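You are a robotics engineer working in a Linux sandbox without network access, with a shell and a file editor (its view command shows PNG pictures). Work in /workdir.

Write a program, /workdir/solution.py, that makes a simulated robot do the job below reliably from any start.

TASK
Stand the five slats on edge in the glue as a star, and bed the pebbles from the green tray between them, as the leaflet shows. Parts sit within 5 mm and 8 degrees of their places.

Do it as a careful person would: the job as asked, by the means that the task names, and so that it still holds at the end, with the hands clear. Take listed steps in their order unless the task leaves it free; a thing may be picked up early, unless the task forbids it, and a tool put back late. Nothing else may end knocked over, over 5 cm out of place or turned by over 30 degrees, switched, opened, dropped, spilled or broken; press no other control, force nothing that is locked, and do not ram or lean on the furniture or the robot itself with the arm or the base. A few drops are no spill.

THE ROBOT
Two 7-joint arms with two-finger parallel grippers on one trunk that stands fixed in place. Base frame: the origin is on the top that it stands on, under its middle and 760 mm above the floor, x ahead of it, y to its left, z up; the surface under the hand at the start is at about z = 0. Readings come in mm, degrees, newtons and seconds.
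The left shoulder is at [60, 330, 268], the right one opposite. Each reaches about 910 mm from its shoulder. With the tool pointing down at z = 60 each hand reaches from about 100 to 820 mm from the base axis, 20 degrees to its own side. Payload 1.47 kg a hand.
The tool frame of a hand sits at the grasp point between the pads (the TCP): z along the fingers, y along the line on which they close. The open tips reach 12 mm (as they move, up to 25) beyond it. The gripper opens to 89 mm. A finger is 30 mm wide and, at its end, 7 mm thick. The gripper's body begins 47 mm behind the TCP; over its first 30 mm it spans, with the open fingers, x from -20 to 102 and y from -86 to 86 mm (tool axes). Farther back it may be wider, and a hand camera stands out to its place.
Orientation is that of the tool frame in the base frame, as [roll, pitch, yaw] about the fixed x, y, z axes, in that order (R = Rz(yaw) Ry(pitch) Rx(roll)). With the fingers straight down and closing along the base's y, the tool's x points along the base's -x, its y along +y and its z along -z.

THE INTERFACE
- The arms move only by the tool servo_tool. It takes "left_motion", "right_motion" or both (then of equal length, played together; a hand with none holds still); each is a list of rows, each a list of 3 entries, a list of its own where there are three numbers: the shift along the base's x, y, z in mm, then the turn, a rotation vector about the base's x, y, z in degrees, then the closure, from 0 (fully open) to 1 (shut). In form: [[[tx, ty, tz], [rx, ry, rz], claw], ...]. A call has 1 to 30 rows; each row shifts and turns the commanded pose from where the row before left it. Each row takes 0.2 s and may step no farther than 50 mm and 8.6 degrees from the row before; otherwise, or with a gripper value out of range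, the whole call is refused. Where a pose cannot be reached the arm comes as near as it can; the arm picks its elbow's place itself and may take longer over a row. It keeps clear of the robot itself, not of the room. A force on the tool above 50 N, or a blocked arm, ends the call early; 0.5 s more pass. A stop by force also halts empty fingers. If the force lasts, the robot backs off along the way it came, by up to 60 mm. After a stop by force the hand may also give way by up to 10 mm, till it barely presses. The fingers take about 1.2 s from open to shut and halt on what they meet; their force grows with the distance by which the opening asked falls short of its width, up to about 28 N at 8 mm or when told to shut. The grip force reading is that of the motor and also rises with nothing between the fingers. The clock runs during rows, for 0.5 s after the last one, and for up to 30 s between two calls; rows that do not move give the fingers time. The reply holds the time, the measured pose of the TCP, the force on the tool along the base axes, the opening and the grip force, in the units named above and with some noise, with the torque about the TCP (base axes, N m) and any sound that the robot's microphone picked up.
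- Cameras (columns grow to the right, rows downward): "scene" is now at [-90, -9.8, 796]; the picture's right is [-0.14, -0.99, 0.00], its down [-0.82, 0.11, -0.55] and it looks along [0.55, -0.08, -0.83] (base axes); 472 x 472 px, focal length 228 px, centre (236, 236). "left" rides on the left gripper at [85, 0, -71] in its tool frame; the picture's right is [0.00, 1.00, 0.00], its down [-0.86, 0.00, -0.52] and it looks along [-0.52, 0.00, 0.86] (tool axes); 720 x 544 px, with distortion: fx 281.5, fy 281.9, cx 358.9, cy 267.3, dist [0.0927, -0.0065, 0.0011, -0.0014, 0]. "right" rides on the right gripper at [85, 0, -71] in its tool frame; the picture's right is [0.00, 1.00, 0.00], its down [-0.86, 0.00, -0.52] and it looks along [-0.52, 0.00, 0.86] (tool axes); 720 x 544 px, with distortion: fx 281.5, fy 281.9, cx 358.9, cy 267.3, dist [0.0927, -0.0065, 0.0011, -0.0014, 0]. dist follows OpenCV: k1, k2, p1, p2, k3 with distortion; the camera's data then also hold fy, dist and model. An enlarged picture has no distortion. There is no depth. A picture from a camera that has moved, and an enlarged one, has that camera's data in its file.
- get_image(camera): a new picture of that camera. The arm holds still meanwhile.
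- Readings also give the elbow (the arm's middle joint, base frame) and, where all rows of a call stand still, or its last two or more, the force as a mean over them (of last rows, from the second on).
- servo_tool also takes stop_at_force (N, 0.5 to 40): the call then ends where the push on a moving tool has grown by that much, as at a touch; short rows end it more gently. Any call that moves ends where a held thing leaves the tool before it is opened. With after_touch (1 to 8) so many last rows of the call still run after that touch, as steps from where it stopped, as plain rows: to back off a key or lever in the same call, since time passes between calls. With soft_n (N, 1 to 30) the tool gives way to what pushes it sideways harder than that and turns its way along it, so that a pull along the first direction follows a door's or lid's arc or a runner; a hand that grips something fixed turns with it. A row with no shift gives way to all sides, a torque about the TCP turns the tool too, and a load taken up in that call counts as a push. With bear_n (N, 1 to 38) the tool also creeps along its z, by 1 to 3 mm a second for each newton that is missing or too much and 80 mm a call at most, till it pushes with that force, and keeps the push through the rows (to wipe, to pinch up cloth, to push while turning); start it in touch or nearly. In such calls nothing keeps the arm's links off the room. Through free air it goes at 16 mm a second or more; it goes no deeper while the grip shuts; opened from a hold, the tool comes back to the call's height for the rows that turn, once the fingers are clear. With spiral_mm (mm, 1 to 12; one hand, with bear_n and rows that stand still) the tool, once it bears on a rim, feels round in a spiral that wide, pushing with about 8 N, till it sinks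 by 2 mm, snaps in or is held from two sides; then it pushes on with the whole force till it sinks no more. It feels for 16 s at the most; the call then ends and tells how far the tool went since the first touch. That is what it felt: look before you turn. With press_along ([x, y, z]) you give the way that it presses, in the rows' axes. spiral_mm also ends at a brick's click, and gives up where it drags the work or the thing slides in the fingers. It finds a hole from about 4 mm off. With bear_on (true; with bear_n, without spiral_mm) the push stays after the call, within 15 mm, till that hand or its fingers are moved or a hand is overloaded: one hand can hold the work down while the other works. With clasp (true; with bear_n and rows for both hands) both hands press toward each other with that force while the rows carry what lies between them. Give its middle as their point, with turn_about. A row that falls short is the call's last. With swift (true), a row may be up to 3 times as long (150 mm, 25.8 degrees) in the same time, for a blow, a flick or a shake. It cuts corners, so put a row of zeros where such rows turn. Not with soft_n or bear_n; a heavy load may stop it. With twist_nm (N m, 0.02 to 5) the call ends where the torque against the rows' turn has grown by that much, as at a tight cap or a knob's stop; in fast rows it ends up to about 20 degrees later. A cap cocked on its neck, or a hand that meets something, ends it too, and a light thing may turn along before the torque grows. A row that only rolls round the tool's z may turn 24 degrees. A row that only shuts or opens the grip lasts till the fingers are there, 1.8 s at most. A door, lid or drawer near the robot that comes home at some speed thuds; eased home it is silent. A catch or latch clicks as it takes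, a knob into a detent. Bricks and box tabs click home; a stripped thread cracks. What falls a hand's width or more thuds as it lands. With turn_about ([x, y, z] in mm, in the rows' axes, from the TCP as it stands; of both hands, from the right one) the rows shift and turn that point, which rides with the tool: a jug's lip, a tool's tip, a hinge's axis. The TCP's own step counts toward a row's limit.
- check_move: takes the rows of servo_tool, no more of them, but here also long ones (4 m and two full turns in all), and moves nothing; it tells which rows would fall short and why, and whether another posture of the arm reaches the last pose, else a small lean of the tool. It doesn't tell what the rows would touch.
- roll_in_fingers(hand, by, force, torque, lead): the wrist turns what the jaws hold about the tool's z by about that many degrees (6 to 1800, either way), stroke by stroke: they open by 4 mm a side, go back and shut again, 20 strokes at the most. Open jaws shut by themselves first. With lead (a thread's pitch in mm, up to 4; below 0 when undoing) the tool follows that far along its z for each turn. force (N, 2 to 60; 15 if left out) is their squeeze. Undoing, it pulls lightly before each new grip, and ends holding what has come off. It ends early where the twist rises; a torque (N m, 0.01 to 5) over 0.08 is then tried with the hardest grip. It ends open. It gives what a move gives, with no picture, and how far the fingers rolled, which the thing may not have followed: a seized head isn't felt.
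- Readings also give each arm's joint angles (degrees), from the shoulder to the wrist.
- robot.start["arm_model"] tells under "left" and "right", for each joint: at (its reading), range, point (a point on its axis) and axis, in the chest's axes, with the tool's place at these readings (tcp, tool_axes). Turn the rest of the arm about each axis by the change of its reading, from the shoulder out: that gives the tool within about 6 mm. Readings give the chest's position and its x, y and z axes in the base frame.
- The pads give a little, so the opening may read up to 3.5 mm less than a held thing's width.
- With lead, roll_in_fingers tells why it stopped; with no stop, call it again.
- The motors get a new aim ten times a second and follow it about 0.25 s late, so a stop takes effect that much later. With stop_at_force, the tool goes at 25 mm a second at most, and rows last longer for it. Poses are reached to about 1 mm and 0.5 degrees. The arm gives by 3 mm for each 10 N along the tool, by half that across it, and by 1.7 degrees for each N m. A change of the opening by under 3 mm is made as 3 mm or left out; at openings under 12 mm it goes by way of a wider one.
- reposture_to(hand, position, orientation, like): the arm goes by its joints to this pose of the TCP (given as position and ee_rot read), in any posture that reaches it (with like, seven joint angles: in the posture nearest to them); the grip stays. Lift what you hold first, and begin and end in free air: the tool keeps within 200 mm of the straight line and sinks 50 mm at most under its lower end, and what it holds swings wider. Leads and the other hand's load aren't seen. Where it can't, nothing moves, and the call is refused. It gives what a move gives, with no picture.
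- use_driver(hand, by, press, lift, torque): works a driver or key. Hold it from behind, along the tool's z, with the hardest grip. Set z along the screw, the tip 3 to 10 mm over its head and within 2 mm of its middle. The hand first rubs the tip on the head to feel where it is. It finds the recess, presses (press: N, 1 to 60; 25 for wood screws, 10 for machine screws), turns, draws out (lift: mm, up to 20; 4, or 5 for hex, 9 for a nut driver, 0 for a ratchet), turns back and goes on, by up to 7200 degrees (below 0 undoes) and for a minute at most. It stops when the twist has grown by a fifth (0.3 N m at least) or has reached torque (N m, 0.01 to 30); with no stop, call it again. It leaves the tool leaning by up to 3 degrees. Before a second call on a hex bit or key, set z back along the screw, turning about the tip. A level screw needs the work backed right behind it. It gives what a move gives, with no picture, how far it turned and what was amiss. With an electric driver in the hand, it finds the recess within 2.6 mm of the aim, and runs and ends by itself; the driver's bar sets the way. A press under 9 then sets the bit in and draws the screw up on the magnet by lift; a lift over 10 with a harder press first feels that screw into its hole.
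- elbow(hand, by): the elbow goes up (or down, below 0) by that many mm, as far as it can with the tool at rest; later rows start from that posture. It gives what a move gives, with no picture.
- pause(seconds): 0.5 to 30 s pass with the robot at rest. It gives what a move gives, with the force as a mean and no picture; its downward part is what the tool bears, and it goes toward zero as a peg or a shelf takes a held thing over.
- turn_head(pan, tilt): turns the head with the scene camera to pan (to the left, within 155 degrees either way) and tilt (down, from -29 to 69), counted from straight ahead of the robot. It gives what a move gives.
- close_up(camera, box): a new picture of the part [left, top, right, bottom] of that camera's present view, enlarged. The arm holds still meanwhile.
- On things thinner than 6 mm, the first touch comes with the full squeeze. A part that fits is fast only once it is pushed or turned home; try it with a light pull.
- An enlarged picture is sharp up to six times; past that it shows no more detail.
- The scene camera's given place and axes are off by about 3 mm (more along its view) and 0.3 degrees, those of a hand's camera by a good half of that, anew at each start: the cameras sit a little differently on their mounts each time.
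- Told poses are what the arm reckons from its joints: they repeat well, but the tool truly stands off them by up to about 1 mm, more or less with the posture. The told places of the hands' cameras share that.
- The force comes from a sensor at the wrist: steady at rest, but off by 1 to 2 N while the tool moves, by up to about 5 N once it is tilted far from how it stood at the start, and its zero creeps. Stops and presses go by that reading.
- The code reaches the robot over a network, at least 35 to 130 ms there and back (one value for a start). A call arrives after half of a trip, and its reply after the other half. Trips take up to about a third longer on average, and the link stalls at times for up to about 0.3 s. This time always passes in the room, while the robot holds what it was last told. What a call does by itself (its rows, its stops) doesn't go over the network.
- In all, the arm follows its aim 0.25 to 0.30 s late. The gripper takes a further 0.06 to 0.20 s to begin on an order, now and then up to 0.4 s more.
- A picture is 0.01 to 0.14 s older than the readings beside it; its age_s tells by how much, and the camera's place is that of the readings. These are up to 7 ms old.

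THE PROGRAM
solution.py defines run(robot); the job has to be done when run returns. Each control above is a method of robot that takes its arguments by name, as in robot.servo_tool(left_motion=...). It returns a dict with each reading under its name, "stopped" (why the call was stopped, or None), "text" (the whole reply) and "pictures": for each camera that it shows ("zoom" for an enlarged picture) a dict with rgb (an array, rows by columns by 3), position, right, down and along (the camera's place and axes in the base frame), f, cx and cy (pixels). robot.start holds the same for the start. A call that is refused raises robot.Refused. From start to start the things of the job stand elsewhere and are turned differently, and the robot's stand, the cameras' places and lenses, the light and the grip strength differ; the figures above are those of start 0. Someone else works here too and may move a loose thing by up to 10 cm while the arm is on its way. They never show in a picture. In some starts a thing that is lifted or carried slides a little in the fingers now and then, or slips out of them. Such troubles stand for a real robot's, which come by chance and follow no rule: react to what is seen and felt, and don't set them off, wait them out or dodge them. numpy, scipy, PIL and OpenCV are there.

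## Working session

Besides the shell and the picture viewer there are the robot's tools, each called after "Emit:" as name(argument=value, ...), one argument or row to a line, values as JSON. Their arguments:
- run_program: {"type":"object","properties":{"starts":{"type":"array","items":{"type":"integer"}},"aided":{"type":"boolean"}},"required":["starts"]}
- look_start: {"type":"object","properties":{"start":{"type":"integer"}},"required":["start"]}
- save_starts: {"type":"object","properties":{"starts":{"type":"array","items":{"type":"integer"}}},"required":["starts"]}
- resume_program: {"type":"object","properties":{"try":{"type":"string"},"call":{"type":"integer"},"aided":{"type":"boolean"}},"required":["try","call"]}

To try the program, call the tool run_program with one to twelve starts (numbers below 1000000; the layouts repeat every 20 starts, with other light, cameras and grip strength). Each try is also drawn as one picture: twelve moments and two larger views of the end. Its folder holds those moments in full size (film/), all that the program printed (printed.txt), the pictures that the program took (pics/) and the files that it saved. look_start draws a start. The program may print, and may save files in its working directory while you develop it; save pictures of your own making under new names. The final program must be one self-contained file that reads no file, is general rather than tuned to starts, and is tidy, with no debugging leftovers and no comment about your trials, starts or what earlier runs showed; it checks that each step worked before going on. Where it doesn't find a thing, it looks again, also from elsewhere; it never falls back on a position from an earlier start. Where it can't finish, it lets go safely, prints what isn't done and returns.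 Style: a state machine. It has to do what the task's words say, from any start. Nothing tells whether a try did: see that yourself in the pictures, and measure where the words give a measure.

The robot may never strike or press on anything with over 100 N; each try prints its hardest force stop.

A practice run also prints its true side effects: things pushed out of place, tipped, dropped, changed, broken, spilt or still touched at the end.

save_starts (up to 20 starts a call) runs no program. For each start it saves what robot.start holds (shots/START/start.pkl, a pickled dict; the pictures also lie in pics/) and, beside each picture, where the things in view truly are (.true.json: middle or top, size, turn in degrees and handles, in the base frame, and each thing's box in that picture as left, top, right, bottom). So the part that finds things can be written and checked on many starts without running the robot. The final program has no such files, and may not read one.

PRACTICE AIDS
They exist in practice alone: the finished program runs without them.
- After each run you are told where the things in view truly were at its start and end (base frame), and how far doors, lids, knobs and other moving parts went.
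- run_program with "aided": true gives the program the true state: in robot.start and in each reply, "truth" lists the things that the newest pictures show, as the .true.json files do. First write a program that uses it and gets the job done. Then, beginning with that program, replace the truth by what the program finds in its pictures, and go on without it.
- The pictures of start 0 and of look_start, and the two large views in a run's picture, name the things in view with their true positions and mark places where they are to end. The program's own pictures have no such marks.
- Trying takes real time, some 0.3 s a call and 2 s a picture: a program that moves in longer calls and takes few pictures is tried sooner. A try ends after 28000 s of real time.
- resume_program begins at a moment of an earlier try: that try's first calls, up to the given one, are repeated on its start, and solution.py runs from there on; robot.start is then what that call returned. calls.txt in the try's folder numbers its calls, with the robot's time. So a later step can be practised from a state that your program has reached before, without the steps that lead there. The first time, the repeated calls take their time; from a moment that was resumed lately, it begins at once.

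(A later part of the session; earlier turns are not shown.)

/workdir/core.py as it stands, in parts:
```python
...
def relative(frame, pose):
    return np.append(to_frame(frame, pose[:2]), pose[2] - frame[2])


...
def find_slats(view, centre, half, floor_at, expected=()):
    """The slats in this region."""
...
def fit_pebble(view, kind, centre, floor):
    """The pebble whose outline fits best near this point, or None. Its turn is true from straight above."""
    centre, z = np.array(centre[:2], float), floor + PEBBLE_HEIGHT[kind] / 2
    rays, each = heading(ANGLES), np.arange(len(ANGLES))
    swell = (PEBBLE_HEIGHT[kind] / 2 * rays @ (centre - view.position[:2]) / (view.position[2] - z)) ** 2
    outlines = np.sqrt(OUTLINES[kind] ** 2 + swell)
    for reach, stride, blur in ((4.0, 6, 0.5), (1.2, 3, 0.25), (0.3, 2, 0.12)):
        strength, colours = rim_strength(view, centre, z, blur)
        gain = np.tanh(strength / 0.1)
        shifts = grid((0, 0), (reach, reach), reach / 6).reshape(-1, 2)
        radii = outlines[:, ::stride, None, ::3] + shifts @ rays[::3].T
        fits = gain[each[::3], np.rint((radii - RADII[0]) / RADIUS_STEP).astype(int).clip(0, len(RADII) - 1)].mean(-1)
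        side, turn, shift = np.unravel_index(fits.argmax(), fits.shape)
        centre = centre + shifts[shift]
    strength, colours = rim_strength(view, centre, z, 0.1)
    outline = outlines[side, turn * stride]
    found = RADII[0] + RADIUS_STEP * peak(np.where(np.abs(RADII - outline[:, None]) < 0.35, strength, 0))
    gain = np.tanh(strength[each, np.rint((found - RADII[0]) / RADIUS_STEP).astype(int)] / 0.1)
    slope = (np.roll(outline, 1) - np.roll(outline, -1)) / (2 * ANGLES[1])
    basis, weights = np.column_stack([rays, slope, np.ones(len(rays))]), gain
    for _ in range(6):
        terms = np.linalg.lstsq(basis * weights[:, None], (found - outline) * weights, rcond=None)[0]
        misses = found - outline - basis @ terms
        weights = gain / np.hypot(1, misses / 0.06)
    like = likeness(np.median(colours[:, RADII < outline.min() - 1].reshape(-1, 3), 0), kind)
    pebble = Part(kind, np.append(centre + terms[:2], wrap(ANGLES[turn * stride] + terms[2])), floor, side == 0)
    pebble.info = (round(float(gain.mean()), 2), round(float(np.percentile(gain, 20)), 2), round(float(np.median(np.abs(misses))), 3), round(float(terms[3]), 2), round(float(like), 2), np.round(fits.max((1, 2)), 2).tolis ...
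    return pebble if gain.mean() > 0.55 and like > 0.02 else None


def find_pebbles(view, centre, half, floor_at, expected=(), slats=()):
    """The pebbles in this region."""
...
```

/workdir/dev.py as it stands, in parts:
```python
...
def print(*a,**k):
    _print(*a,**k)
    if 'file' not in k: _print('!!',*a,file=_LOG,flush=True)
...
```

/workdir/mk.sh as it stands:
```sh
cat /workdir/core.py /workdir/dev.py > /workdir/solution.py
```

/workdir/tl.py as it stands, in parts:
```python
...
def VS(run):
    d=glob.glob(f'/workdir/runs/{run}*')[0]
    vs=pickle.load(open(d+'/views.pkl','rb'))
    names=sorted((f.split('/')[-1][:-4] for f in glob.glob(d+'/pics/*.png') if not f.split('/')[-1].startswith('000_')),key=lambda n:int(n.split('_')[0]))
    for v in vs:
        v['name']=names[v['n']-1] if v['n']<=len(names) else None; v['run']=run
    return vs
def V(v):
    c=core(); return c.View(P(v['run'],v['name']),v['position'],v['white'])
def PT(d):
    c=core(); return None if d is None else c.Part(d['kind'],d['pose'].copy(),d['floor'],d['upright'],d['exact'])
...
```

View /workdir/runs/014_start3/film.png

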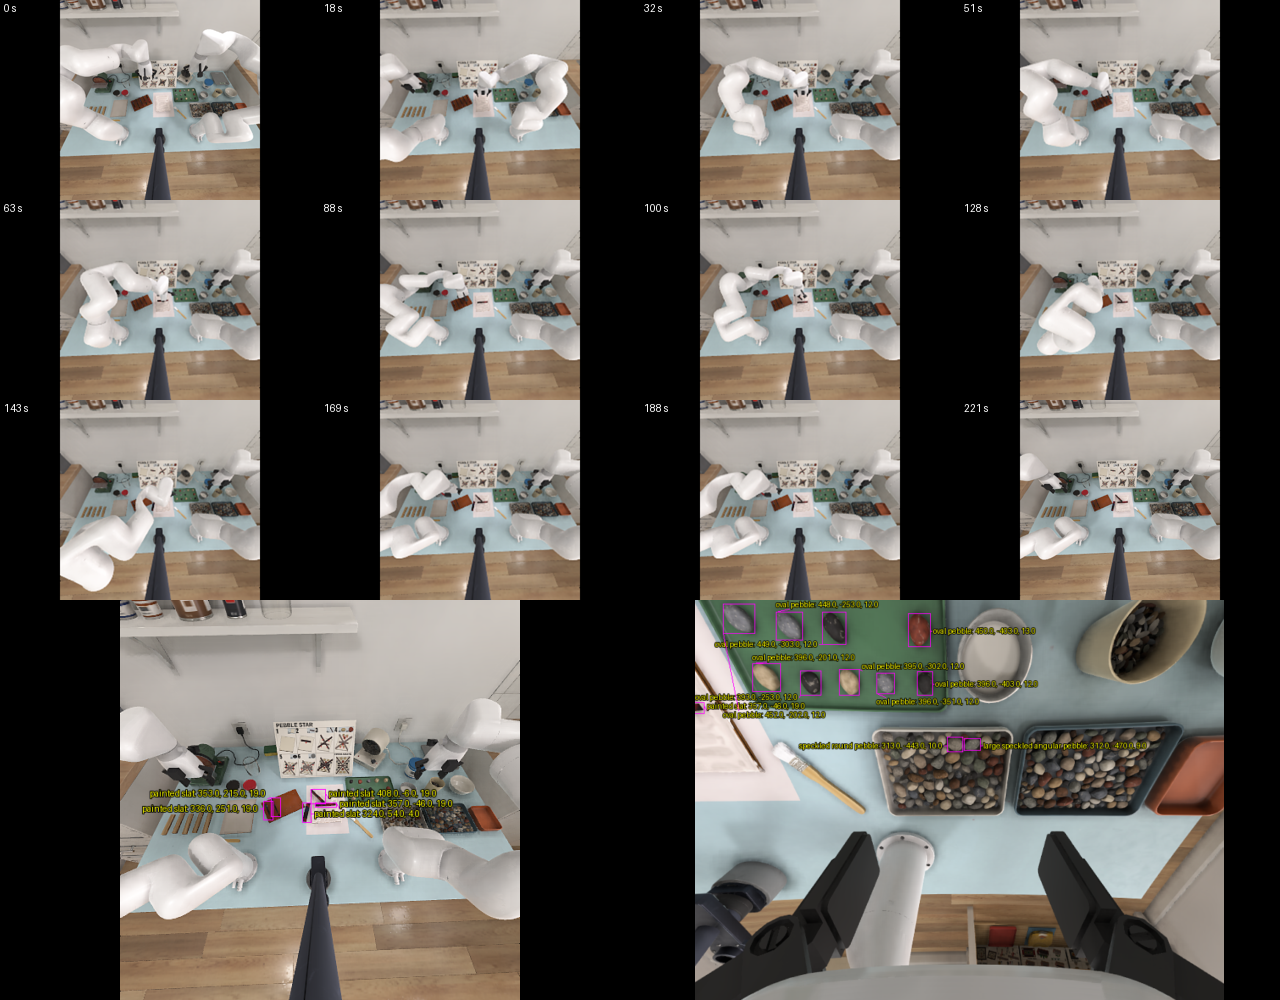

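```bash
cd /workdir && for s in 4 5; do grep -v "sink\|carry\|set_down\|register" runs/014_start$s/log.txt | cut -c1-200 | tail -22; echo; done; sed -n 76,78p runs/014_start3/calls.txt
```

```text
154 t266 p40 find (3.5) red [503.0, -253.4, -5.5] 4.0 True of 14 [truth d [1.0, -0.6] z 13.0 dyaw 0 tilt 0]
154 t266 p40 plan (0.6) grasp [-10.0, 0.4, 355.0] w 24.0 4.5 4.0 cost 0.6 to [-42.6, 0.0, 0.0] shift [-0.6, -0.9] room 1.1
      pebble red ([503.1, -253.4, -1.9], True, (0.98, 0.99, 0.122, -0.1, 0.9, [0.8700000047683716, 0.7699999809265137])) [truth d [0.9, -0.6] z 13.0 dyaw -3 tilt 0]
162 t286 p41 pick (1.7) [492.9, -251.7, 75.2, 350.0, -0.1] op 23.1 j [18.0, 9.0, -8.0, 134.0, 2.0, 37.0, -161.0] el [154.0, -307.0, 550.0] [503.0, -253.4, -5.5]
      pebble red ([314.2, -49.1, 2.3], True, (1.0, 1.0, 0.034, -0.01, 0.92, [1.0, 0.6899999976158142])) [truth d [0.8, 0.1] z 17.0 dyaw -0 tilt 0]
      pebble grey None [truth d [-68.3, -2.9] z 17.0 dyaw 179 tilt 0]
      pebble grey None [truth d [-57.7, 23.4] z 17.0 dyaw -111 tilt 0]
179 t315 p46 review (3.1) board [357.65, -46.19, 1.38] white [210.0, 195.0, 188.0] n 6
       red [-42.6, 0.0, 0.0] err [-0.3, -1.8, 1.0] 1.8 up True ex True [truth d [0.1, -0.0] z 17.0 dyaw -0 tilt 0]
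      pebble red ([449.1, -402.4, 4.1], True, (1.0, 1.0, 0.036, 0.01, 0.91, [1.0, 0.6700000166893005])) [truth d [0.9, -0.6] z 13.0 dyaw -0 tilt 0]
184 t324 p48 find (3.1) red [449.1, -402.4, 4.1] 4.0 True of 13 [truth d [0.9, -0.6] z 13.0 dyaw -0 tilt 0]
184 t324 p48 plan (0.8) grasp [-0.4, 0.1, 260.0] w 28.9 4.5 4.0 cost 0.1 to TRAY shift [449.5, -362.9, 4.1] room 16.7
      pebble red ([448.4, -401.6, 168.1], False, (0.96, 0.99, 0.211, 0.02, 0.94, [0.75, 0.8899999856948853])) [truth d [1.6, -1.4] z 13.0 dyaw -164 tilt 0]
192 t340 p49 pick (0.5) [449.1, -402.1, 76.0, 263.8, -0.2] op 27.3 j [91.0, -8.0, -102.0, 143.0, -14.0, 36.0, -84.0] el [112.0, -382.0, 556.0] [449.1, -402.4, 4.1]
      pebble red ([449.0, -363.1, 4.5], True, (1.0, 1.0, 0.038, -0.01, 0.96, [1.0, 0.6499999761581421])) [truth d [1.0, 0.1] z 13.0 dyaw 1 tilt 0]
203 t360 p51 find (2.8) red [449.0, -363.1, 4.5] 4.0 True of 13 [truth d [1.0, 0.1] z 13.0 dyaw 1 tilt 0]
203 t360 p51 plan (0.7) grasp [12.0, -0.5, 180.0] w 24.1 4.5 4.0 cost 1.1 to [42.6, 0.0, 0.0] shift [1.0, 0.5] room 1.6
      pebble red ([448.4, -363.1, 5.8], True, (0.88, 0.96, 0.203, -0.07, 0.98, [0.8100000023841858, 0.6899999976158142])) [truth d [1.6, 0.1] z 13.0 dyaw -1 tilt 0]
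211 t374 p52 pick (0.7) [460.9, -363.2, 76.1, 184.9, 0.2] op 23.5 j [22.0, 3.0, -26.0, 142.0, 2.0, 35.0, -11.0] el [126.0, -329.0, 558.0] [449.0, -363.1, 4.5]
      pebble red ([401.8, -44.5, 0.6], True, (0.99, 0.99, 0.034, -0.02, 0.99, [0.9900000095367432, 0.6299999952316284])) [truth d [1.2, -0.5] z 17.0 dyaw 0 tilt 0]
      pebble grey None [truth d [20.7, 1.7] z 17.0 dyaw -63 tilt 0]
227 t399 p57 review (3.3) board [357.42, -45.97, 1.43] white [210.0, 195.0, 188.0] n 7

85 t155 p22 review (0.9) board [358.0, -45.76, 1.49] white [189.0, 180.0, 169.0] n 3
       slat [-50.1, 37.6, -38.0] err [-1.3, 1.9, 0.4] 2.3 up True ex True [truth d [-0.6, -0.4] z 19.0 dyaw 0 tilt 0]
87 t158 p23 find (1.0) slat [387.9, 215.5, -1.9] 8.0 True of 4 [truth d [0.1, -0.5] z 19.0 dyaw -0 tilt 0]
87 t158 p23 plan (0.1) grasp [0.0, 0.0, 180.0] w 8.0 10.0 6.0 cost 0.0 to [50.1, -37.6, -38.0] shift [1.8, -1.1] room 24.8
95 t171 p24 pick (0.1) [387.2, 214.7, 76.9, 178.2, 0.2] op 8.1 j [102.0, -54.0, -83.0, 148.0, -64.0, 63.0, 64.0] el [157.0, 547.0, 447.0] [388.0, 215.0, -1.8]
106 t190 p26 review (0.9) board [357.77, -45.93, 1.49] white [189.0, 180.0, 169.0] n 4
       slat [50.1, -37.6, -38.0] err [1.8, -0.8, 0.1] 1.9 up True ex True [truth d [0.4, -0.1] z 19.0 dyaw 0 tilt 0]
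109 t195 p27 find (0.9) slat [389.7, 255.3, -1.7] 8.0 True of 2 [truth d [-0.7, -0.3] z 19.0 dyaw -0 tilt 0]
109 t195 p27 plan (0.1) grasp [0.0, 0.0, 180.0] w 8.0 10.0 6.0 cost 0.0 to [-50.1, -37.6, 38.0] shift [-1.8, -1.1] room 25.7
117 t208 p28 pick (0.1) [389.7, 254.2, 76.2, 178.1, 0.2] op 8.1 j [97.0, -71.0, -82.0, 148.0, -73.0, 78.0, 63.0] el [143.0, 596.0, 372.0] [389.5, 254.9, -1.7]
129 t233 p30 review (1.5) board [358.01, -46.06, 1.45] white [217.0, 206.0, 196.0] n 5
       slat [-50.1, -37.6, 38.0] err [-2.2, -1.3, 0.1] 2.6 up True ex True [truth d [-0.7, 0.3] z 19.0 dyaw -1 tilt 0]
      pebble grey None [truth d [24.0, -129.4] z 12.0 dyaw -113 tilt 0]
135 t243 p32 review (2.3) board [356.7, -45.35, 1.55] white [217.0, 206.0, 196.0] n 5
       slat [-50.1, -37.6, 38.0] err [-2.0, -1.4, 0.1] 2.4 up True ex True [truth d [0.3, -0.3] z 19.0 dyaw -1 tilt 0]
      pebble red ([503.0, -252.8, -5.2], True, (1.0, 1.0, 0.031, -0.03, 0.99, [1.0, 0.6899999976158142])) [truth d [1.0, -1.2] z 13.0 dyaw 0 tilt 0]
142 t256 p35 find (4.3) red [503.0, -252.8, -5.2] 4.0 True of 14 [truth d [1.0, -1.2] z 13.0 dyaw 0 tilt 0]
142 t256 p35 plan (0.4) grasp [10.0, -0.5, 0.0] w 24.1 4.5 4.0 cost 0.5 to [42.6, 0.0, 0.0] shift [0.6, 0.9] room 0.8
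      pebble red ([503.6, -253.0, -2.4], True, (0.99, 0.99, 0.124, -0.07, 0.98, [0.9200000166893005, 0.7900000214576721])) [truth d [0.4, -1.0] z 13.0 dyaw -3 tilt 0]
150 t275 p36 pick (0.8) [512.8, -254.8, 76.6, 354.7, 0.0] op 23.5 j [25.0, 12.0, -16.0, 130.0, 5.0, 38.0, -169.0] el [166.0, -296.0, 544.0] [503.0, -252.8, -5.2]
      pebble red ([399.0, -42.7, 2.1], True, (0.99, 0.99, 0.029, -0.04, 1.0, [0.9900000095367432, 0.6499999761581421])) [truth d [1.0, -1.3] z 17.0 dyaw -0 tilt 0]
165 t304 p40 review (2.8) board [356.36, -45.48, 1.55] white [217.0, 206.0, 196.0] n 6

76 137.1 s servo_tool
77 139.1 s servo_tool
78 140.5 s elbow
```

```bash
cd /workdir && cat > t7.py <<'E'
from tl import *
import core as c
for run in sys.argv[1:]:
    vs=VS(run)
    for v in vs:
        if v['state'] in('review','find') and v['side']=='right' and v['position'][2]>290 and v['position'][2]<400 and v['name']:
            view=V(v); x=v['ctx']
            if v['state']=='review':
                known=[PT(p) for p in x['on_board']]
                sl=c.find_slats(view,x['board'],(90,90),lambda v,p:8.3,[p for p in known if p.kind=='slat'])
                pb=c.find_pebbles(view,x['board'],(105,105),lambda v,p:8.3,[p for p in known if p.kind!='slat'],sl)
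                print(v['name'],'slats',[round(s.info[0].sum()+s.info[1].sum(),1) for s in sl])
            else:
                pb=c.find_pebbles(view,x['tray'],c.TRAY_HALF+5,lambda v,p:4.0)
                print(v['name'],'tray')
            for p in pb: print('    ',p.kind,np.round(c.relative(x['board'],p.pose),1),p.upright,p.info[:5])
E
python t7.py 014_start4 | head -90
```

```text
170_zoom slats [np.float32(3.2), np.float32(3.1), np.float32(3.0), np.float32(2.8), np.float32(2.9)]
     grey [25.3 -0.3 59.3] True (0.55, 0.14, 0.059, -0.29, 0.44)
     grey [ 13.7 -26.5 114.7] True (0.59, 0.12, 0.163, -0.23, 0.55)
181_zoom tray
     tan [  35.  -156.7    7.3] True (0.99, 0.99, 0.075, -0.24, 0.99)
     black [  84.5 -259.4   11.1] True (0.99, 0.98, 0.035, -0.01, 1.0)
     tan [  31.4 -257.5   -6.3] True (0.99, 0.99, 0.086, 0.03, 1.0)
     grey [  84.9 -209.4   13.3] True (0.89, 0.85, 0.103, 0.05, 0.98)
     tan [ 143.3 -307.7  -17. ] True (0.99, 0.99, 0.06, 0.25, 1.0)
     grey [ 142.4 -260.7   14.4] True (0.88, 0.84, 0.086, 0.05, 0.96)
     red [  82.3 -358.3    0.9] True (1.0, 1.0, 0.161, 0.0, 0.99)
     grey [  30.2 -305.5 -136.1] False (0.84, 0.81, 0.072, 0.11, 0.97)
     grey [  89.5 -158.3   24.1] True (0.91, 0.88, 0.13, 0.1, 0.92)
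     black [ 145.5 -160.7  -24.4] True (0.98, 0.97, 0.064, -0.02, 1.0)
     black [  29.8 -357.9  -17.6] True (0.97, 0.94, 0.084, 0.06, 1.0)
     tan [ 141.9 -360.4  -17.4] True (0.99, 0.99, 0.02, 0.29, 0.97)
     red [ 140.2 -211.3   -5.8] True (1.0, 1.0, 0.117, 0.05, 0.94)
     black [  30.3 -208.5  -20.5] True (0.98, 0.98, 0.057, -0.01, 1.0)
204_zoom slats [np.float32(3.2), np.float32(3.1), np.float32(3.0), np.float32(2.8), np.float32(2.9)]
     red [-42.6  -1.7  -0.3] True (1.0, 1.0, 0.066, -0.11, 0.96)
     grey [ 14.6 -26.5 115.8] True (0.59, 0.12, 0.192, -0.2, 0.53)
214_zoom tray
     tan [  31.4 -257.5   -6. ] True (0.99, 0.99, 0.069, 0.04, 0.99)
     tan [  35.  -156.7    7.2] True (0.99, 0.99, 0.067, -0.25, 0.99)
     tan [ 143.4 -307.7  -17.1] True (0.99, 0.99, 0.061, 0.24, 1.0)
     black [  84.6 -259.4   11.4] True (0.99, 0.98, 0.043, 0.0, 1.0)
     red [  82.4 -358.4    0.9] True (1.0, 1.0, 0.159, -0.03, 0.99)
     grey [  84.9 -209.4   10.8] True (0.89, 0.85, 0.077, 0.07, 0.97)
     grey [ 142.5 -260.7   14.7] True (0.89, 0.84, 0.078, 0.02, 0.95)
     grey [  30.3 -305.6 -138.2] False (0.84, 0.8, 0.064, 0.12, 0.95)
     grey [  89.7 -158.5   57.6] False (0.91, 0.89, 0.152, 0.1, 0.89)
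     tan [ 142.  -360.4  -17.4] True (0.99, 0.99, 0.02, 0.29, 0.98)
     black [  29.9 -358.   -17.1] True (0.98, 0.94, 0.091, 0.08, 1.0)
     black [ 145.5 -160.6  -24.4] True (0.98, 0.97, 0.062, -0.02, 0.99)
     black [  30.3 -208.6  -20.9] True (0.98, 0.97, 0.05, 0.0, 0.99)
235_zoom tray
     tan [ 143.2 -307.6  -17.1] True (0.99, 0.99, 0.064, 0.24, 1.0)
     tan [  31.2 -257.4   -6.1] True (0.99, 0.99, 0.082, 0.03, 0.99)
     tan [  34.8 -156.6    7.4] True (0.99, 0.99, 0.072, -0.24, 0.98)
     black [  84.4 -259.3   11.1] True (0.99, 0.98, 0.044, -0.0, 0.99)
     red [  83.3 -319.1    2.2] True (1.0, 1.0, 0.071, -0.12, 0.98)
     grey [  84.7 -209.3   10.7] True (0.88, 0.85, 0.082, 0.07, 0.96)
     tan [ 141.8 -360.4  -17.4] True (0.99, 0.99, 0.019, 0.29, 0.99)
     grey [ 142.3 -260.7   15.1] True (0.89, 0.84, 0.075, 0.02, 0.93)
     grey [  30.  -305.5 -135.8] False (0.84, 0.81, 0.078, 0.1, 0.93)
     black [  29.7 -357.9  -17.6] True (0.97, 0.94, 0.097, 0.06, 1.0)
     grey [  89.3 -158.3   18.5] True (0.9, 0.88, 0.111, 0.09, 0.84)
     black [ 145.3 -160.5  -24.7] True (0.98, 0.98, 0.064, -0.03, 0.98)
     black [  30.  -208.5  -20.8] True (0.98, 0.98, 0.061, -0.01, 0.99)
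258_zoom slats [np.float32(3.2), np.float32(3.1), np.float32(3.0), np.float32(2.9), np.float32(2.9)]
     red [-43.2  -1.6   0.2] True (1.0, 1.0, 0.057, -0.1, 0.98)
     red [44.4  0.5 -0.6] True (1.0, 1.0, 0.05, -0.18, 0.99)
     grey [25.6  0.2 58. ] True (0.67, 0.25, 0.119, -0.28, 0.74)
     grey [ 14.1 -26.4 115.9] True (0.59, 0.12, 0.255, -0.18, 0.54)
```

```bash
cd /workdir && sed -i 's/return pebble if gain.mean() > 0.55 and like > 0.02 else None/return pebble if gain.mean() > 0.55 and np.percentile(gain, 20) > 0.2 and like > 0.02 else None/' core.py && sed -i 's/np.round(fits.max((1, 2)), 2).tolist())/[round(float(f), 2) for f in fits.max((1, 2))])/' core.py && sh mk.sh
```

```text
(no output)
```

Emit:
run_program(
  starts=[4,5,7],
  aided=true,
)

```text
start 4: the program ran to its end; ended at 580 s after 288 calls; force stops 0; side effects: none; picture: runs/015_start4/film.png
truly, at the start (base frame, mm): painted slat middle [312.0, 267.0, 19.0], turned -83.0 degrees; painted slat middle [317.0, 227.0, 19.0], turned -83.0 degrees; painted slat middle [322.0, 187.0, 19.0], turned -83.0 degrees; painted slat middle [326.0, 147.0, 19.0], turned -83.0 degrees; painted slat middle [331.0, 108.0, 19.0], turned -83.0 degrees; oval pebble middle [504.0, -254.0, 13.0], turned -5.0 degrees; oval pebble middle [450.0, -403.0, 13.0], turned 4.0 degrees; oval pebble middle [509.0, -402.0, 12.0], turned -11.0 degrees; oval pebble middle [395.0, -302.0, 12.0], turned -10.0 degrees; oval pebble middle [509.0, -350.0, 12.0], turned -10.0 degrees; oval pebble middle [396.0, -201.0, 12.0], turned 4.0 degrees; oval pebble middle [507.0, -202.0, 12.0], turned -23.0 degrees; oval pebble middle [393.0, -253.0, 12.0], turned -20.0 degrees; oval pebble middle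 [396.0, -403.0, 12.0], turned -15.0 degrees; oval pebble middle [449.0, -303.0, 12.0], turned 12.0 degrees; oval pebble middle [448.0, -253.0, 12.0], turned 16.0 degrees
truly, at the end (base frame, mm): painted slat middle [306.0, -87.0, 19.0], turned -50.0 degrees; painted slat middle [410.0, -82.0, 19.0], turned -126.0 degrees; painted slat middle [304.0, -8.0, 19.0], turned -127.0 degrees; painted slat middle [409.0, -5.0, 19.0], turned -50.0 degrees; painted slat middle [358.0, -46.0, 19.0], turned 2.0 degrees; oval pebble middle [314.0, -47.0, 17.0], turned 2.0 degrees; oval pebble middle [402.0, -45.0, 17.0], turned 2.0 degrees; oval pebble middle [395.0, -302.0, 12.0], turned -10.0 degrees; oval pebble middle [435.0, -23.0, 17.0], turned -98.0 degrees; oval pebble middle [393.0, -253.0, 12.0], turned -20.0 degrees; oval pebble middle [396.0, -403.0, 12.0], turned -15.0 degrees; oval pebble middle [449.0, -303.0, 12.0], turned 12.0 degrees; oval pebble middle [448.0, -253.0, 12.0], turned 16.0 degrees; oval pebble middle [452.0, -202.0, 12.0], turned 19.0 degrees; oval pebble middle [396.0, -351.0, 12.0], turned -5.0 degrees; speckled round pebble middle [313.0, -443.0, 10.0], turned -109.0 degrees
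PICK: the tan part is no longer where it was
PICK: the tan part is no longer where it was
PICK: the tan part is no longer where it was
PICK: the tan part is no longer where it was
PICK: the tan part is no longer where it was
PICK: the tan part is no longer where it was
PICK: the tan part is no longer where it was
PICK: the tan part is no longer where it was
PICK: the tan part is no longer where it was
Not done: the tan part at [75.0, 20.0] on the board.
Not done: the tan part at [-75.0, 20.0] on the board.
Not done: the tan part at [75.0, -20.0] on the board.
Not done: the tan part at [-75.0, -20.0] on the board.
Not done: the black part at [20.0, 43.0] on the board.
Not done: the black part at [-20.0, 43.0] on the board.
Not done: the black part at [20.0, -43.0] on the board.
Not done: the black part at [-20.0, -43.0] on the board.
Not done: the grey part at [46.0, 61.0] on the board.
Not done: the grey part at [-46.0, 61.0] on the board.
Not done: the grey part at [46.0, -61.0] on the board.
Not done: the grey part at [-46.0, -61.0] on the board.

start 5: the program ran to its end; ended at 1105 s after 572 calls; force stops 0; side effects: none; picture: runs/015_start5/film.png
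truly, at the start (base frame, mm): painted slat middle [389.0, 255.0, 19.0], turned -92.0 degrees; painted slat middle [388.0, 215.0, 19.0], turned -92.0 degrees; painted slat middle [387.0, 175.0, 19.0], turned -92.0 degrees; painted slat middle [385.0, 135.0, 19.0], turned -92.0 degrees; painted slat middle [384.0, 95.0, 19.0], turned -92.0 degrees; oval pebble middle [504.0, -254.0, 13.0], turned -5.0 degrees; oval pebble middle [450.0, -403.0, 13.0], turned 4.0 degrees; oval pebble middle [509.0, -402.0, 12.0], turned -11.0 degrees; oval pebble middle [395.0, -302.0, 12.0], turned -10.0 degrees; oval pebble middle [509.0, -350.0, 12.0], turned -10.0 degrees; oval pebble middle [396.0, -201.0, 12.0], turned 4.0 degrees; oval pebble middle [507.0, -202.0, 12.0], turned -23.0 degrees; oval pebble middle [393.0, -253.0, 12.0], turned -20.0 degrees; oval pebble middle [396.0, -403.0, 12.0], turned -15.0 degrees; oval pebble middle [464.0, -316.0, 12.0], turned -119.0 degrees; oval pebble middle [448.0, -253.0, 12.0], turned 16.0 degrees
truly, at the end (base frame, mm): painted slat middle [308.0, -85.0, 19.0], turned -50.0 degrees; painted slat middle [412.0, -82.0, 19.0], turned -126.0 degrees; painted slat middle [305.0, -7.0, 19.0], turned -127.0 degrees; painted slat middle [410.0, -5.0, 19.0], turned -51.0 degrees; painted slat middle [358.0, -46.0, 19.0], turned 1.0 degrees; oval pebble middle [315.0, -47.0, 17.0], turned 1.0 degrees; oval pebble middle [281.0, -27.0, 17.0], turned -68.0 degrees; oval pebble middle [281.0, -68.0, 17.0], turned -105.0 degrees; oval pebble middle [433.0, -23.0, 17.0], turned -109.0 degrees; oval pebble middle [337.0, -2.0, 16.0], turned -73.0 degrees; oval pebble middle [381.0, -88.0, 16.0], turned -74.0 degrees; oval pebble middle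 [337.0, -89.0, 16.0], turned -104.0 degrees; oval pebble middle [313.0, -107.0, 16.0], turned -143.0 degrees; oval pebble middle [401.0, 18.0, 16.0], turned -142.0 degrees; oval pebble middle [405.0, -105.0, 16.0], turned -33.0 degrees; speckled round pebble middle [313.0, -443.0, 10.0], turned -109.0 degrees
The star is complete.

start 7: the program ran to its end; ended at 1134 s after 608 calls; force stops 0; side effects: none; picture: runs/015_start7/film.png
truly, at the start (base frame, mm): painted slat middle [345.0, 219.0, 19.0], turned -74.0 degrees; painted slat middle [356.0, 181.0, 19.0], turned -74.0 degrees; painted slat middle [367.0, 142.0, 19.0], turned -74.0 degrees; painted slat middle [379.0, 104.0, 19.0], turned -74.0 degrees; painted slat middle [390.0, 65.0, 19.0], turned -74.0 degrees; oval pebble middle [504.0, -304.0, 13.0], turned -5.0 degrees; oval pebble middle [450.0, -453.0, 13.0], turned 4.0 degrees; oval pebble middle [509.0, -452.0, 12.0], turned -11.0 degrees; oval pebble middle [395.0, -352.0, 12.0], turned -10.0 degrees; oval pebble middle [509.0, -399.0, 12.0], turned -10.0 degrees; oval pebble middle [396.0, -251.0, 12.0], turned 4.0 degrees; oval pebble middle [508.0, -252.0, 12.0], turned -23.0 degrees; oval pebble middle [393.0, -303.0, 12.0], turned -20.0 degrees; oval pebble middle [396.0, -453.0, 12.0], turned -15.0 degrees; oval pebble middle [449.0, -353.0, 12.0], turned 12.0 degrees; oval pebble middle [448.0, -303.0, 12.0], turned 16.0 degrees
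truly, at the end (base frame, mm): painted slat middle [308.0, -135.0, 19.0], turned -51.0 degrees; painted slat middle [411.0, -132.0, 19.0], turned -126.0 degrees; painted slat middle [305.0, -57.0, 19.0], turned -126.0 degrees; painted slat middle [408.0, -55.0, 19.0], turned -51.0 degrees; painted slat middle [358.0, -95.0, 19.0], turned 2.0 degrees; oval pebble middle [403.0, -94.0, 17.0], turned 2.0 degrees; oval pebble middle [316.0, -98.0, 17.0], turned 2.0 degrees; oval pebble middle [284.0, -116.0, 17.0], turned -109.0 degrees; oval pebble middle [283.0, -77.0, 17.0], turned -70.0 degrees; oval pebble middle [436.0, -111.0, 17.0], turned -69.0 degrees; oval pebble middle [436.0, -73.0, 17.0], turned -109.0 degrees; oval pebble middle [379.0, -50.0, 16.0], turned -103.0 degrees; oval pebble middle [381.0, -138.0, 16.0], turned -74.0 degrees; oval pebble middle [338.0, -139.0, 16.0], turned -103.0 degrees; oval pebble middle [314.0, -159.0, 16.0], turned -142.0 degrees; oval pebble middle [402.0, -33.0, 16.0], turned -142.0 degrees
PICK: the slat part is no longer where it was
The star is complete.
```

```bash
cd /workdir; grep -v "sink\|carry\|set_down\|register" runs/015_start4/log.txt | cut -c1-200 | sed -n '/tan/,$p' | head -30; echo; grep -n -B8 -A8 "no longer" runs/015_start7/log.txt | cut -c1-200
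```

```text
      pebble tan ([396.4, -201.5, 4.7], True, (0.97, 0.95, 0.038, -0.02, 0.98, [0.98, 0.79])) [truth d [-0.4, 0.5] z 12.0 dyaw -1 tilt 0]
216 t388 p52 find (3.2) tan [396.4, -201.5, 4.7] 4.0 True of 12 [truth d [-0.4, 0.5] z 12.0 dyaw -1 tilt 0]
216 t388 p52 plan (0.4) grasp [0.2, 7.0, 85.0] w 28.9 4.5 4.0 cost 0.2 to [75.2, 19.8, -110.0] shift [1.0, 0.5] room 1.3
      pebble tan ([396.2, -202.0, 5.9], True, (0.84, 0.64, 0.12, -0.01, 1.0, [0.72, 0.67])) [truth d [-0.2, 1.0] z 12.0 dyaw -2 tilt 0]
224 t403 p53 pick (0.4) [396.0, -194.5, 76.1, 89.7, 0.0] op 27.9 j [14.0, -4.0, 8.0, 150.0, 1.0, 34.0, 112.0] el [88.0, -315.0, 564.0] [396.4, -201.5, 4.7]
      pebble tan ([434.4, -23.9, -98.0], True, (0.87, 0.78, 0.038, -0.03, 1.0, [0.87, 0.68])) [truth d [0.6, 0.9] z 17.0 dyaw 0 tilt 0]
      pebble grey None [truth d [18.4, -0.1] z 17.0 dyaw -53 tilt 0]
240 t435 p57 review (2.1) board [357.81, -46.37, 1.55] white [210.0, 195.0, 188.0] n 8
       tan [75.2, 19.8, -110.0] err [1.9, 0.1, 10.4] 1.9 up True ex True [truth d [0.6, 1.4] z 17.0 dyaw 0 tilt 0]
240 t435 p57 find (0.0) tan [434.4, -24.4, -98.0] 8.3 True of 11 [truth d [0.6, 1.4] z 17.0 dyaw 0 tilt 0]
240 t435 p57 plan (0.4) grasp [-0.4, 7.0, 90.0] w 28.8 4.5 4.0 cost 0.3 to [75.2, 19.8, -110.0] shift [-0.0, 0.0] room 1.4
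      pebble tan None [truth d [0.6, 1.4] z 17.0 dyaw 0 tilt 0]
242 t441 p58 pick (0.3) [441.1, -25.5, 75.9, 352.0, 0.2] op 36.3 j [49.0, 17.0, -10.0, 123.0, 5.0, 41.0, -137.0] el [155.0, -236.0, 534.0] [434.4, -24.4, -98.0]
!! PICK: the tan part is no longer where it was
243 t442 p58 recover (0.0) [441.2, -25.5, 76.2, 352.0, 0.2] op 36.3 j [49.0, 16.0, -10.0, 123.0, 5.0, 41.0, -137.0] el [155.0, -237.0, 534.0] 
245 t448 p59 review (1.9) board [357.8, -46.07, 1.59] white [210.0, 195.0, 188.0] n 8
       tan [75.2, 19.8, -110.0] err [1.9, 0.1, 10.4] 1.9 up True ex True [truth d [0.7, 1.0] z 17.0 dyaw -0 tilt 0]
245 t448 p59 find (0.0) tan [434.3, -24.0, -98.0] 8.3 True of 11 [truth d [0.7, 1.0] z 17.0 dyaw -0 tilt 0]
245 t448 p59 plan (0.4) grasp [-0.4, 7.0, 90.0] w 28.8 4.5 4.0 cost 0.3 to [75.2, 19.8, -110.0] shift [0.0, -0.0] room 1.5
      pebble tan None [truth d [0.7, 1.0] z 17.0 dyaw -0 tilt 0]
247 t457 p60 pick (0.4) [440.6, -25.3, 75.4, 352.1, 0.0] op 36.8 j [50.0, 16.0, -11.0, 124.0, 5.0, 40.0, -137.0] el [154.0, -236.0, 534.0] [434.3, -24.0, -98.0]
!! PICK: the tan part is no longer where it was
248 t458 p60 recover (0.0) [440.7, -25.2, 75.7, 352.1, -0.1] op 36.8 j [50.0, 16.0, -11.0, 124.0, 5.0, 40.0, -137.0] el [153.0, -236.0, 534.0] 
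      pebble grey None [truth d [18.8, -0.6] z 17.0 dyaw -54 tilt 0]
252 t468 p62 review (2.4) board [357.51, -45.96, 1.6] white [210.0, 195.0, 188.0] n 8
       tan [75.2, 19.8, -110.0] err [2.0, 0.0, 10.4] 2.0 up True ex True [truth d [0.9, 1.0] z 17.0 dyaw -0 tilt 0]
252 t468 p62 find (0.0) tan [434.1, -24.0, -98.0] 8.3 True of 11 [truth d [0.9, 1.0] z 17.0 dyaw -0 tilt 0]
252 t468 p62 plan (0.4) grasp [-0.4, 7.0, 90.0] w 28.8 4.5 4.0 cost 0.3 to [75.2, 19.8, -110.0] shift [0.0, -0.0] room 1.4
      pebble tan None [truth d [0.9, 1.0] z 17.0 dyaw -0 tilt 0]
254 t475 p63 pick (0.2) [440.5, -24.4, 76.7, 352.2, 0.1] op 37.2 j [30.0, 16.0, 9.0, 124.0, -4.0, 40.0, -131.0] el [171.0, -257.0, 534.0] [434.1, -24.0, -98.0]

60-      sink to 46.6 False z 46.4 off [0.4, -0.0, 0.1] F [0.0, -0.1, 0.3] op 7.9
61-      sink to 40.6 True z 44.7 off [-0.0, -0.0, 0.1] F [-0.2, 0.0, 1.0] op 7.9
62-122 t216 p28 set_down (0.0) [409.8, -132.3, 75.7, 143.8, -0.3] op 20.0 j [81.0, 36.0, -34.0, 99.0, 25.0, 52.0, 1.0] el [120.0, 128.0, 479.0] 
63-125 t220 p29 review (1.9) board [357.36, -94.95, 1.69] white [244.0, 227.0, 219.0] n 4
64-       slat [50.1, -37.6, -38.0] err [1.0, -1.1, 0.1] 1.5 up True ex True [truth d [0.4, -0.9] z 19.0 dyaw 0 tilt 0]
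65-127 t224 p30 find (1.1) slat [291.2, 203.2, 16.0] 8.0 True of 3 [truth d [53.8, 15.8] z 19.0 dyaw -0 tilt 0]
66-127 t224 p30 plan (0.1) grasp [0.0, 0.0, 0.0] w 8.0 10.0 6.0 cost 0.0 to [-50.1, -37.6, 38.0] shift [-1.8, -1.1] room 24.6
67-129 t232 p31 pick (0.0) [291.1, 203.1, 76.8, 16.2, 0.1] op 20.3 j [103.0, -95.0, -76.0, 161.0, -79.0, 100.0, -80.0] el [174.0, 604.0, 253.0] [291.2, 203.2, 16.0]
68:!! PICK: the slat part is no longer where it was
69-129 t232 p31 recover (0.0) [291.1, 203.1, 76.8, 16.2, 0.1] op 20.3 j [103.0, -95.0, -76.0, 161.0, -79.0, 100.0, -80.0] el [174.0, 604.0, 253.0] 
70-132 t240 p32 review (1.7) board [356.84, -95.39, 1.63] white [244.0, 227.0, 219.0] n 4
71-134 t244 p33 find (0.9) slat [344.1, 218.5, 16.4] 8.0 True of 2 [truth d [0.9, 0.5] z 19.0 dyaw -0 tilt 0]
72-134 t244 p33 plan (0.1) grasp [0.0, 0.0, 0.0] w 8.0 10.0 6.0 cost 0.0 to [-50.1, -37.6, 38.0] shift [-1.8, -1.1] room 24.8
73-      sink to 57.3 False z 56.7 off [0.5, 0.1, -0.0] F [0.0, -0.2, 0.3] op 19.6
74-      sink to 43.3 False z 43.3 off [-0.3, -0.7, 0.5] F [-0.1, 0.1, 0.4] op 19.6
75-142 t260 p34 pick (0.1) [343.4, 218.5, 77.0, 16.8, 0.0] op 7.9 j [84.0, -36.0, -69.0, 158.0, -48.0, 47.0, -107.0] el [93.0, 489.0, 517.0] [343.8, 218.8, 16.3]
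76-      register [-0.7, 1.44, 0.66]
```

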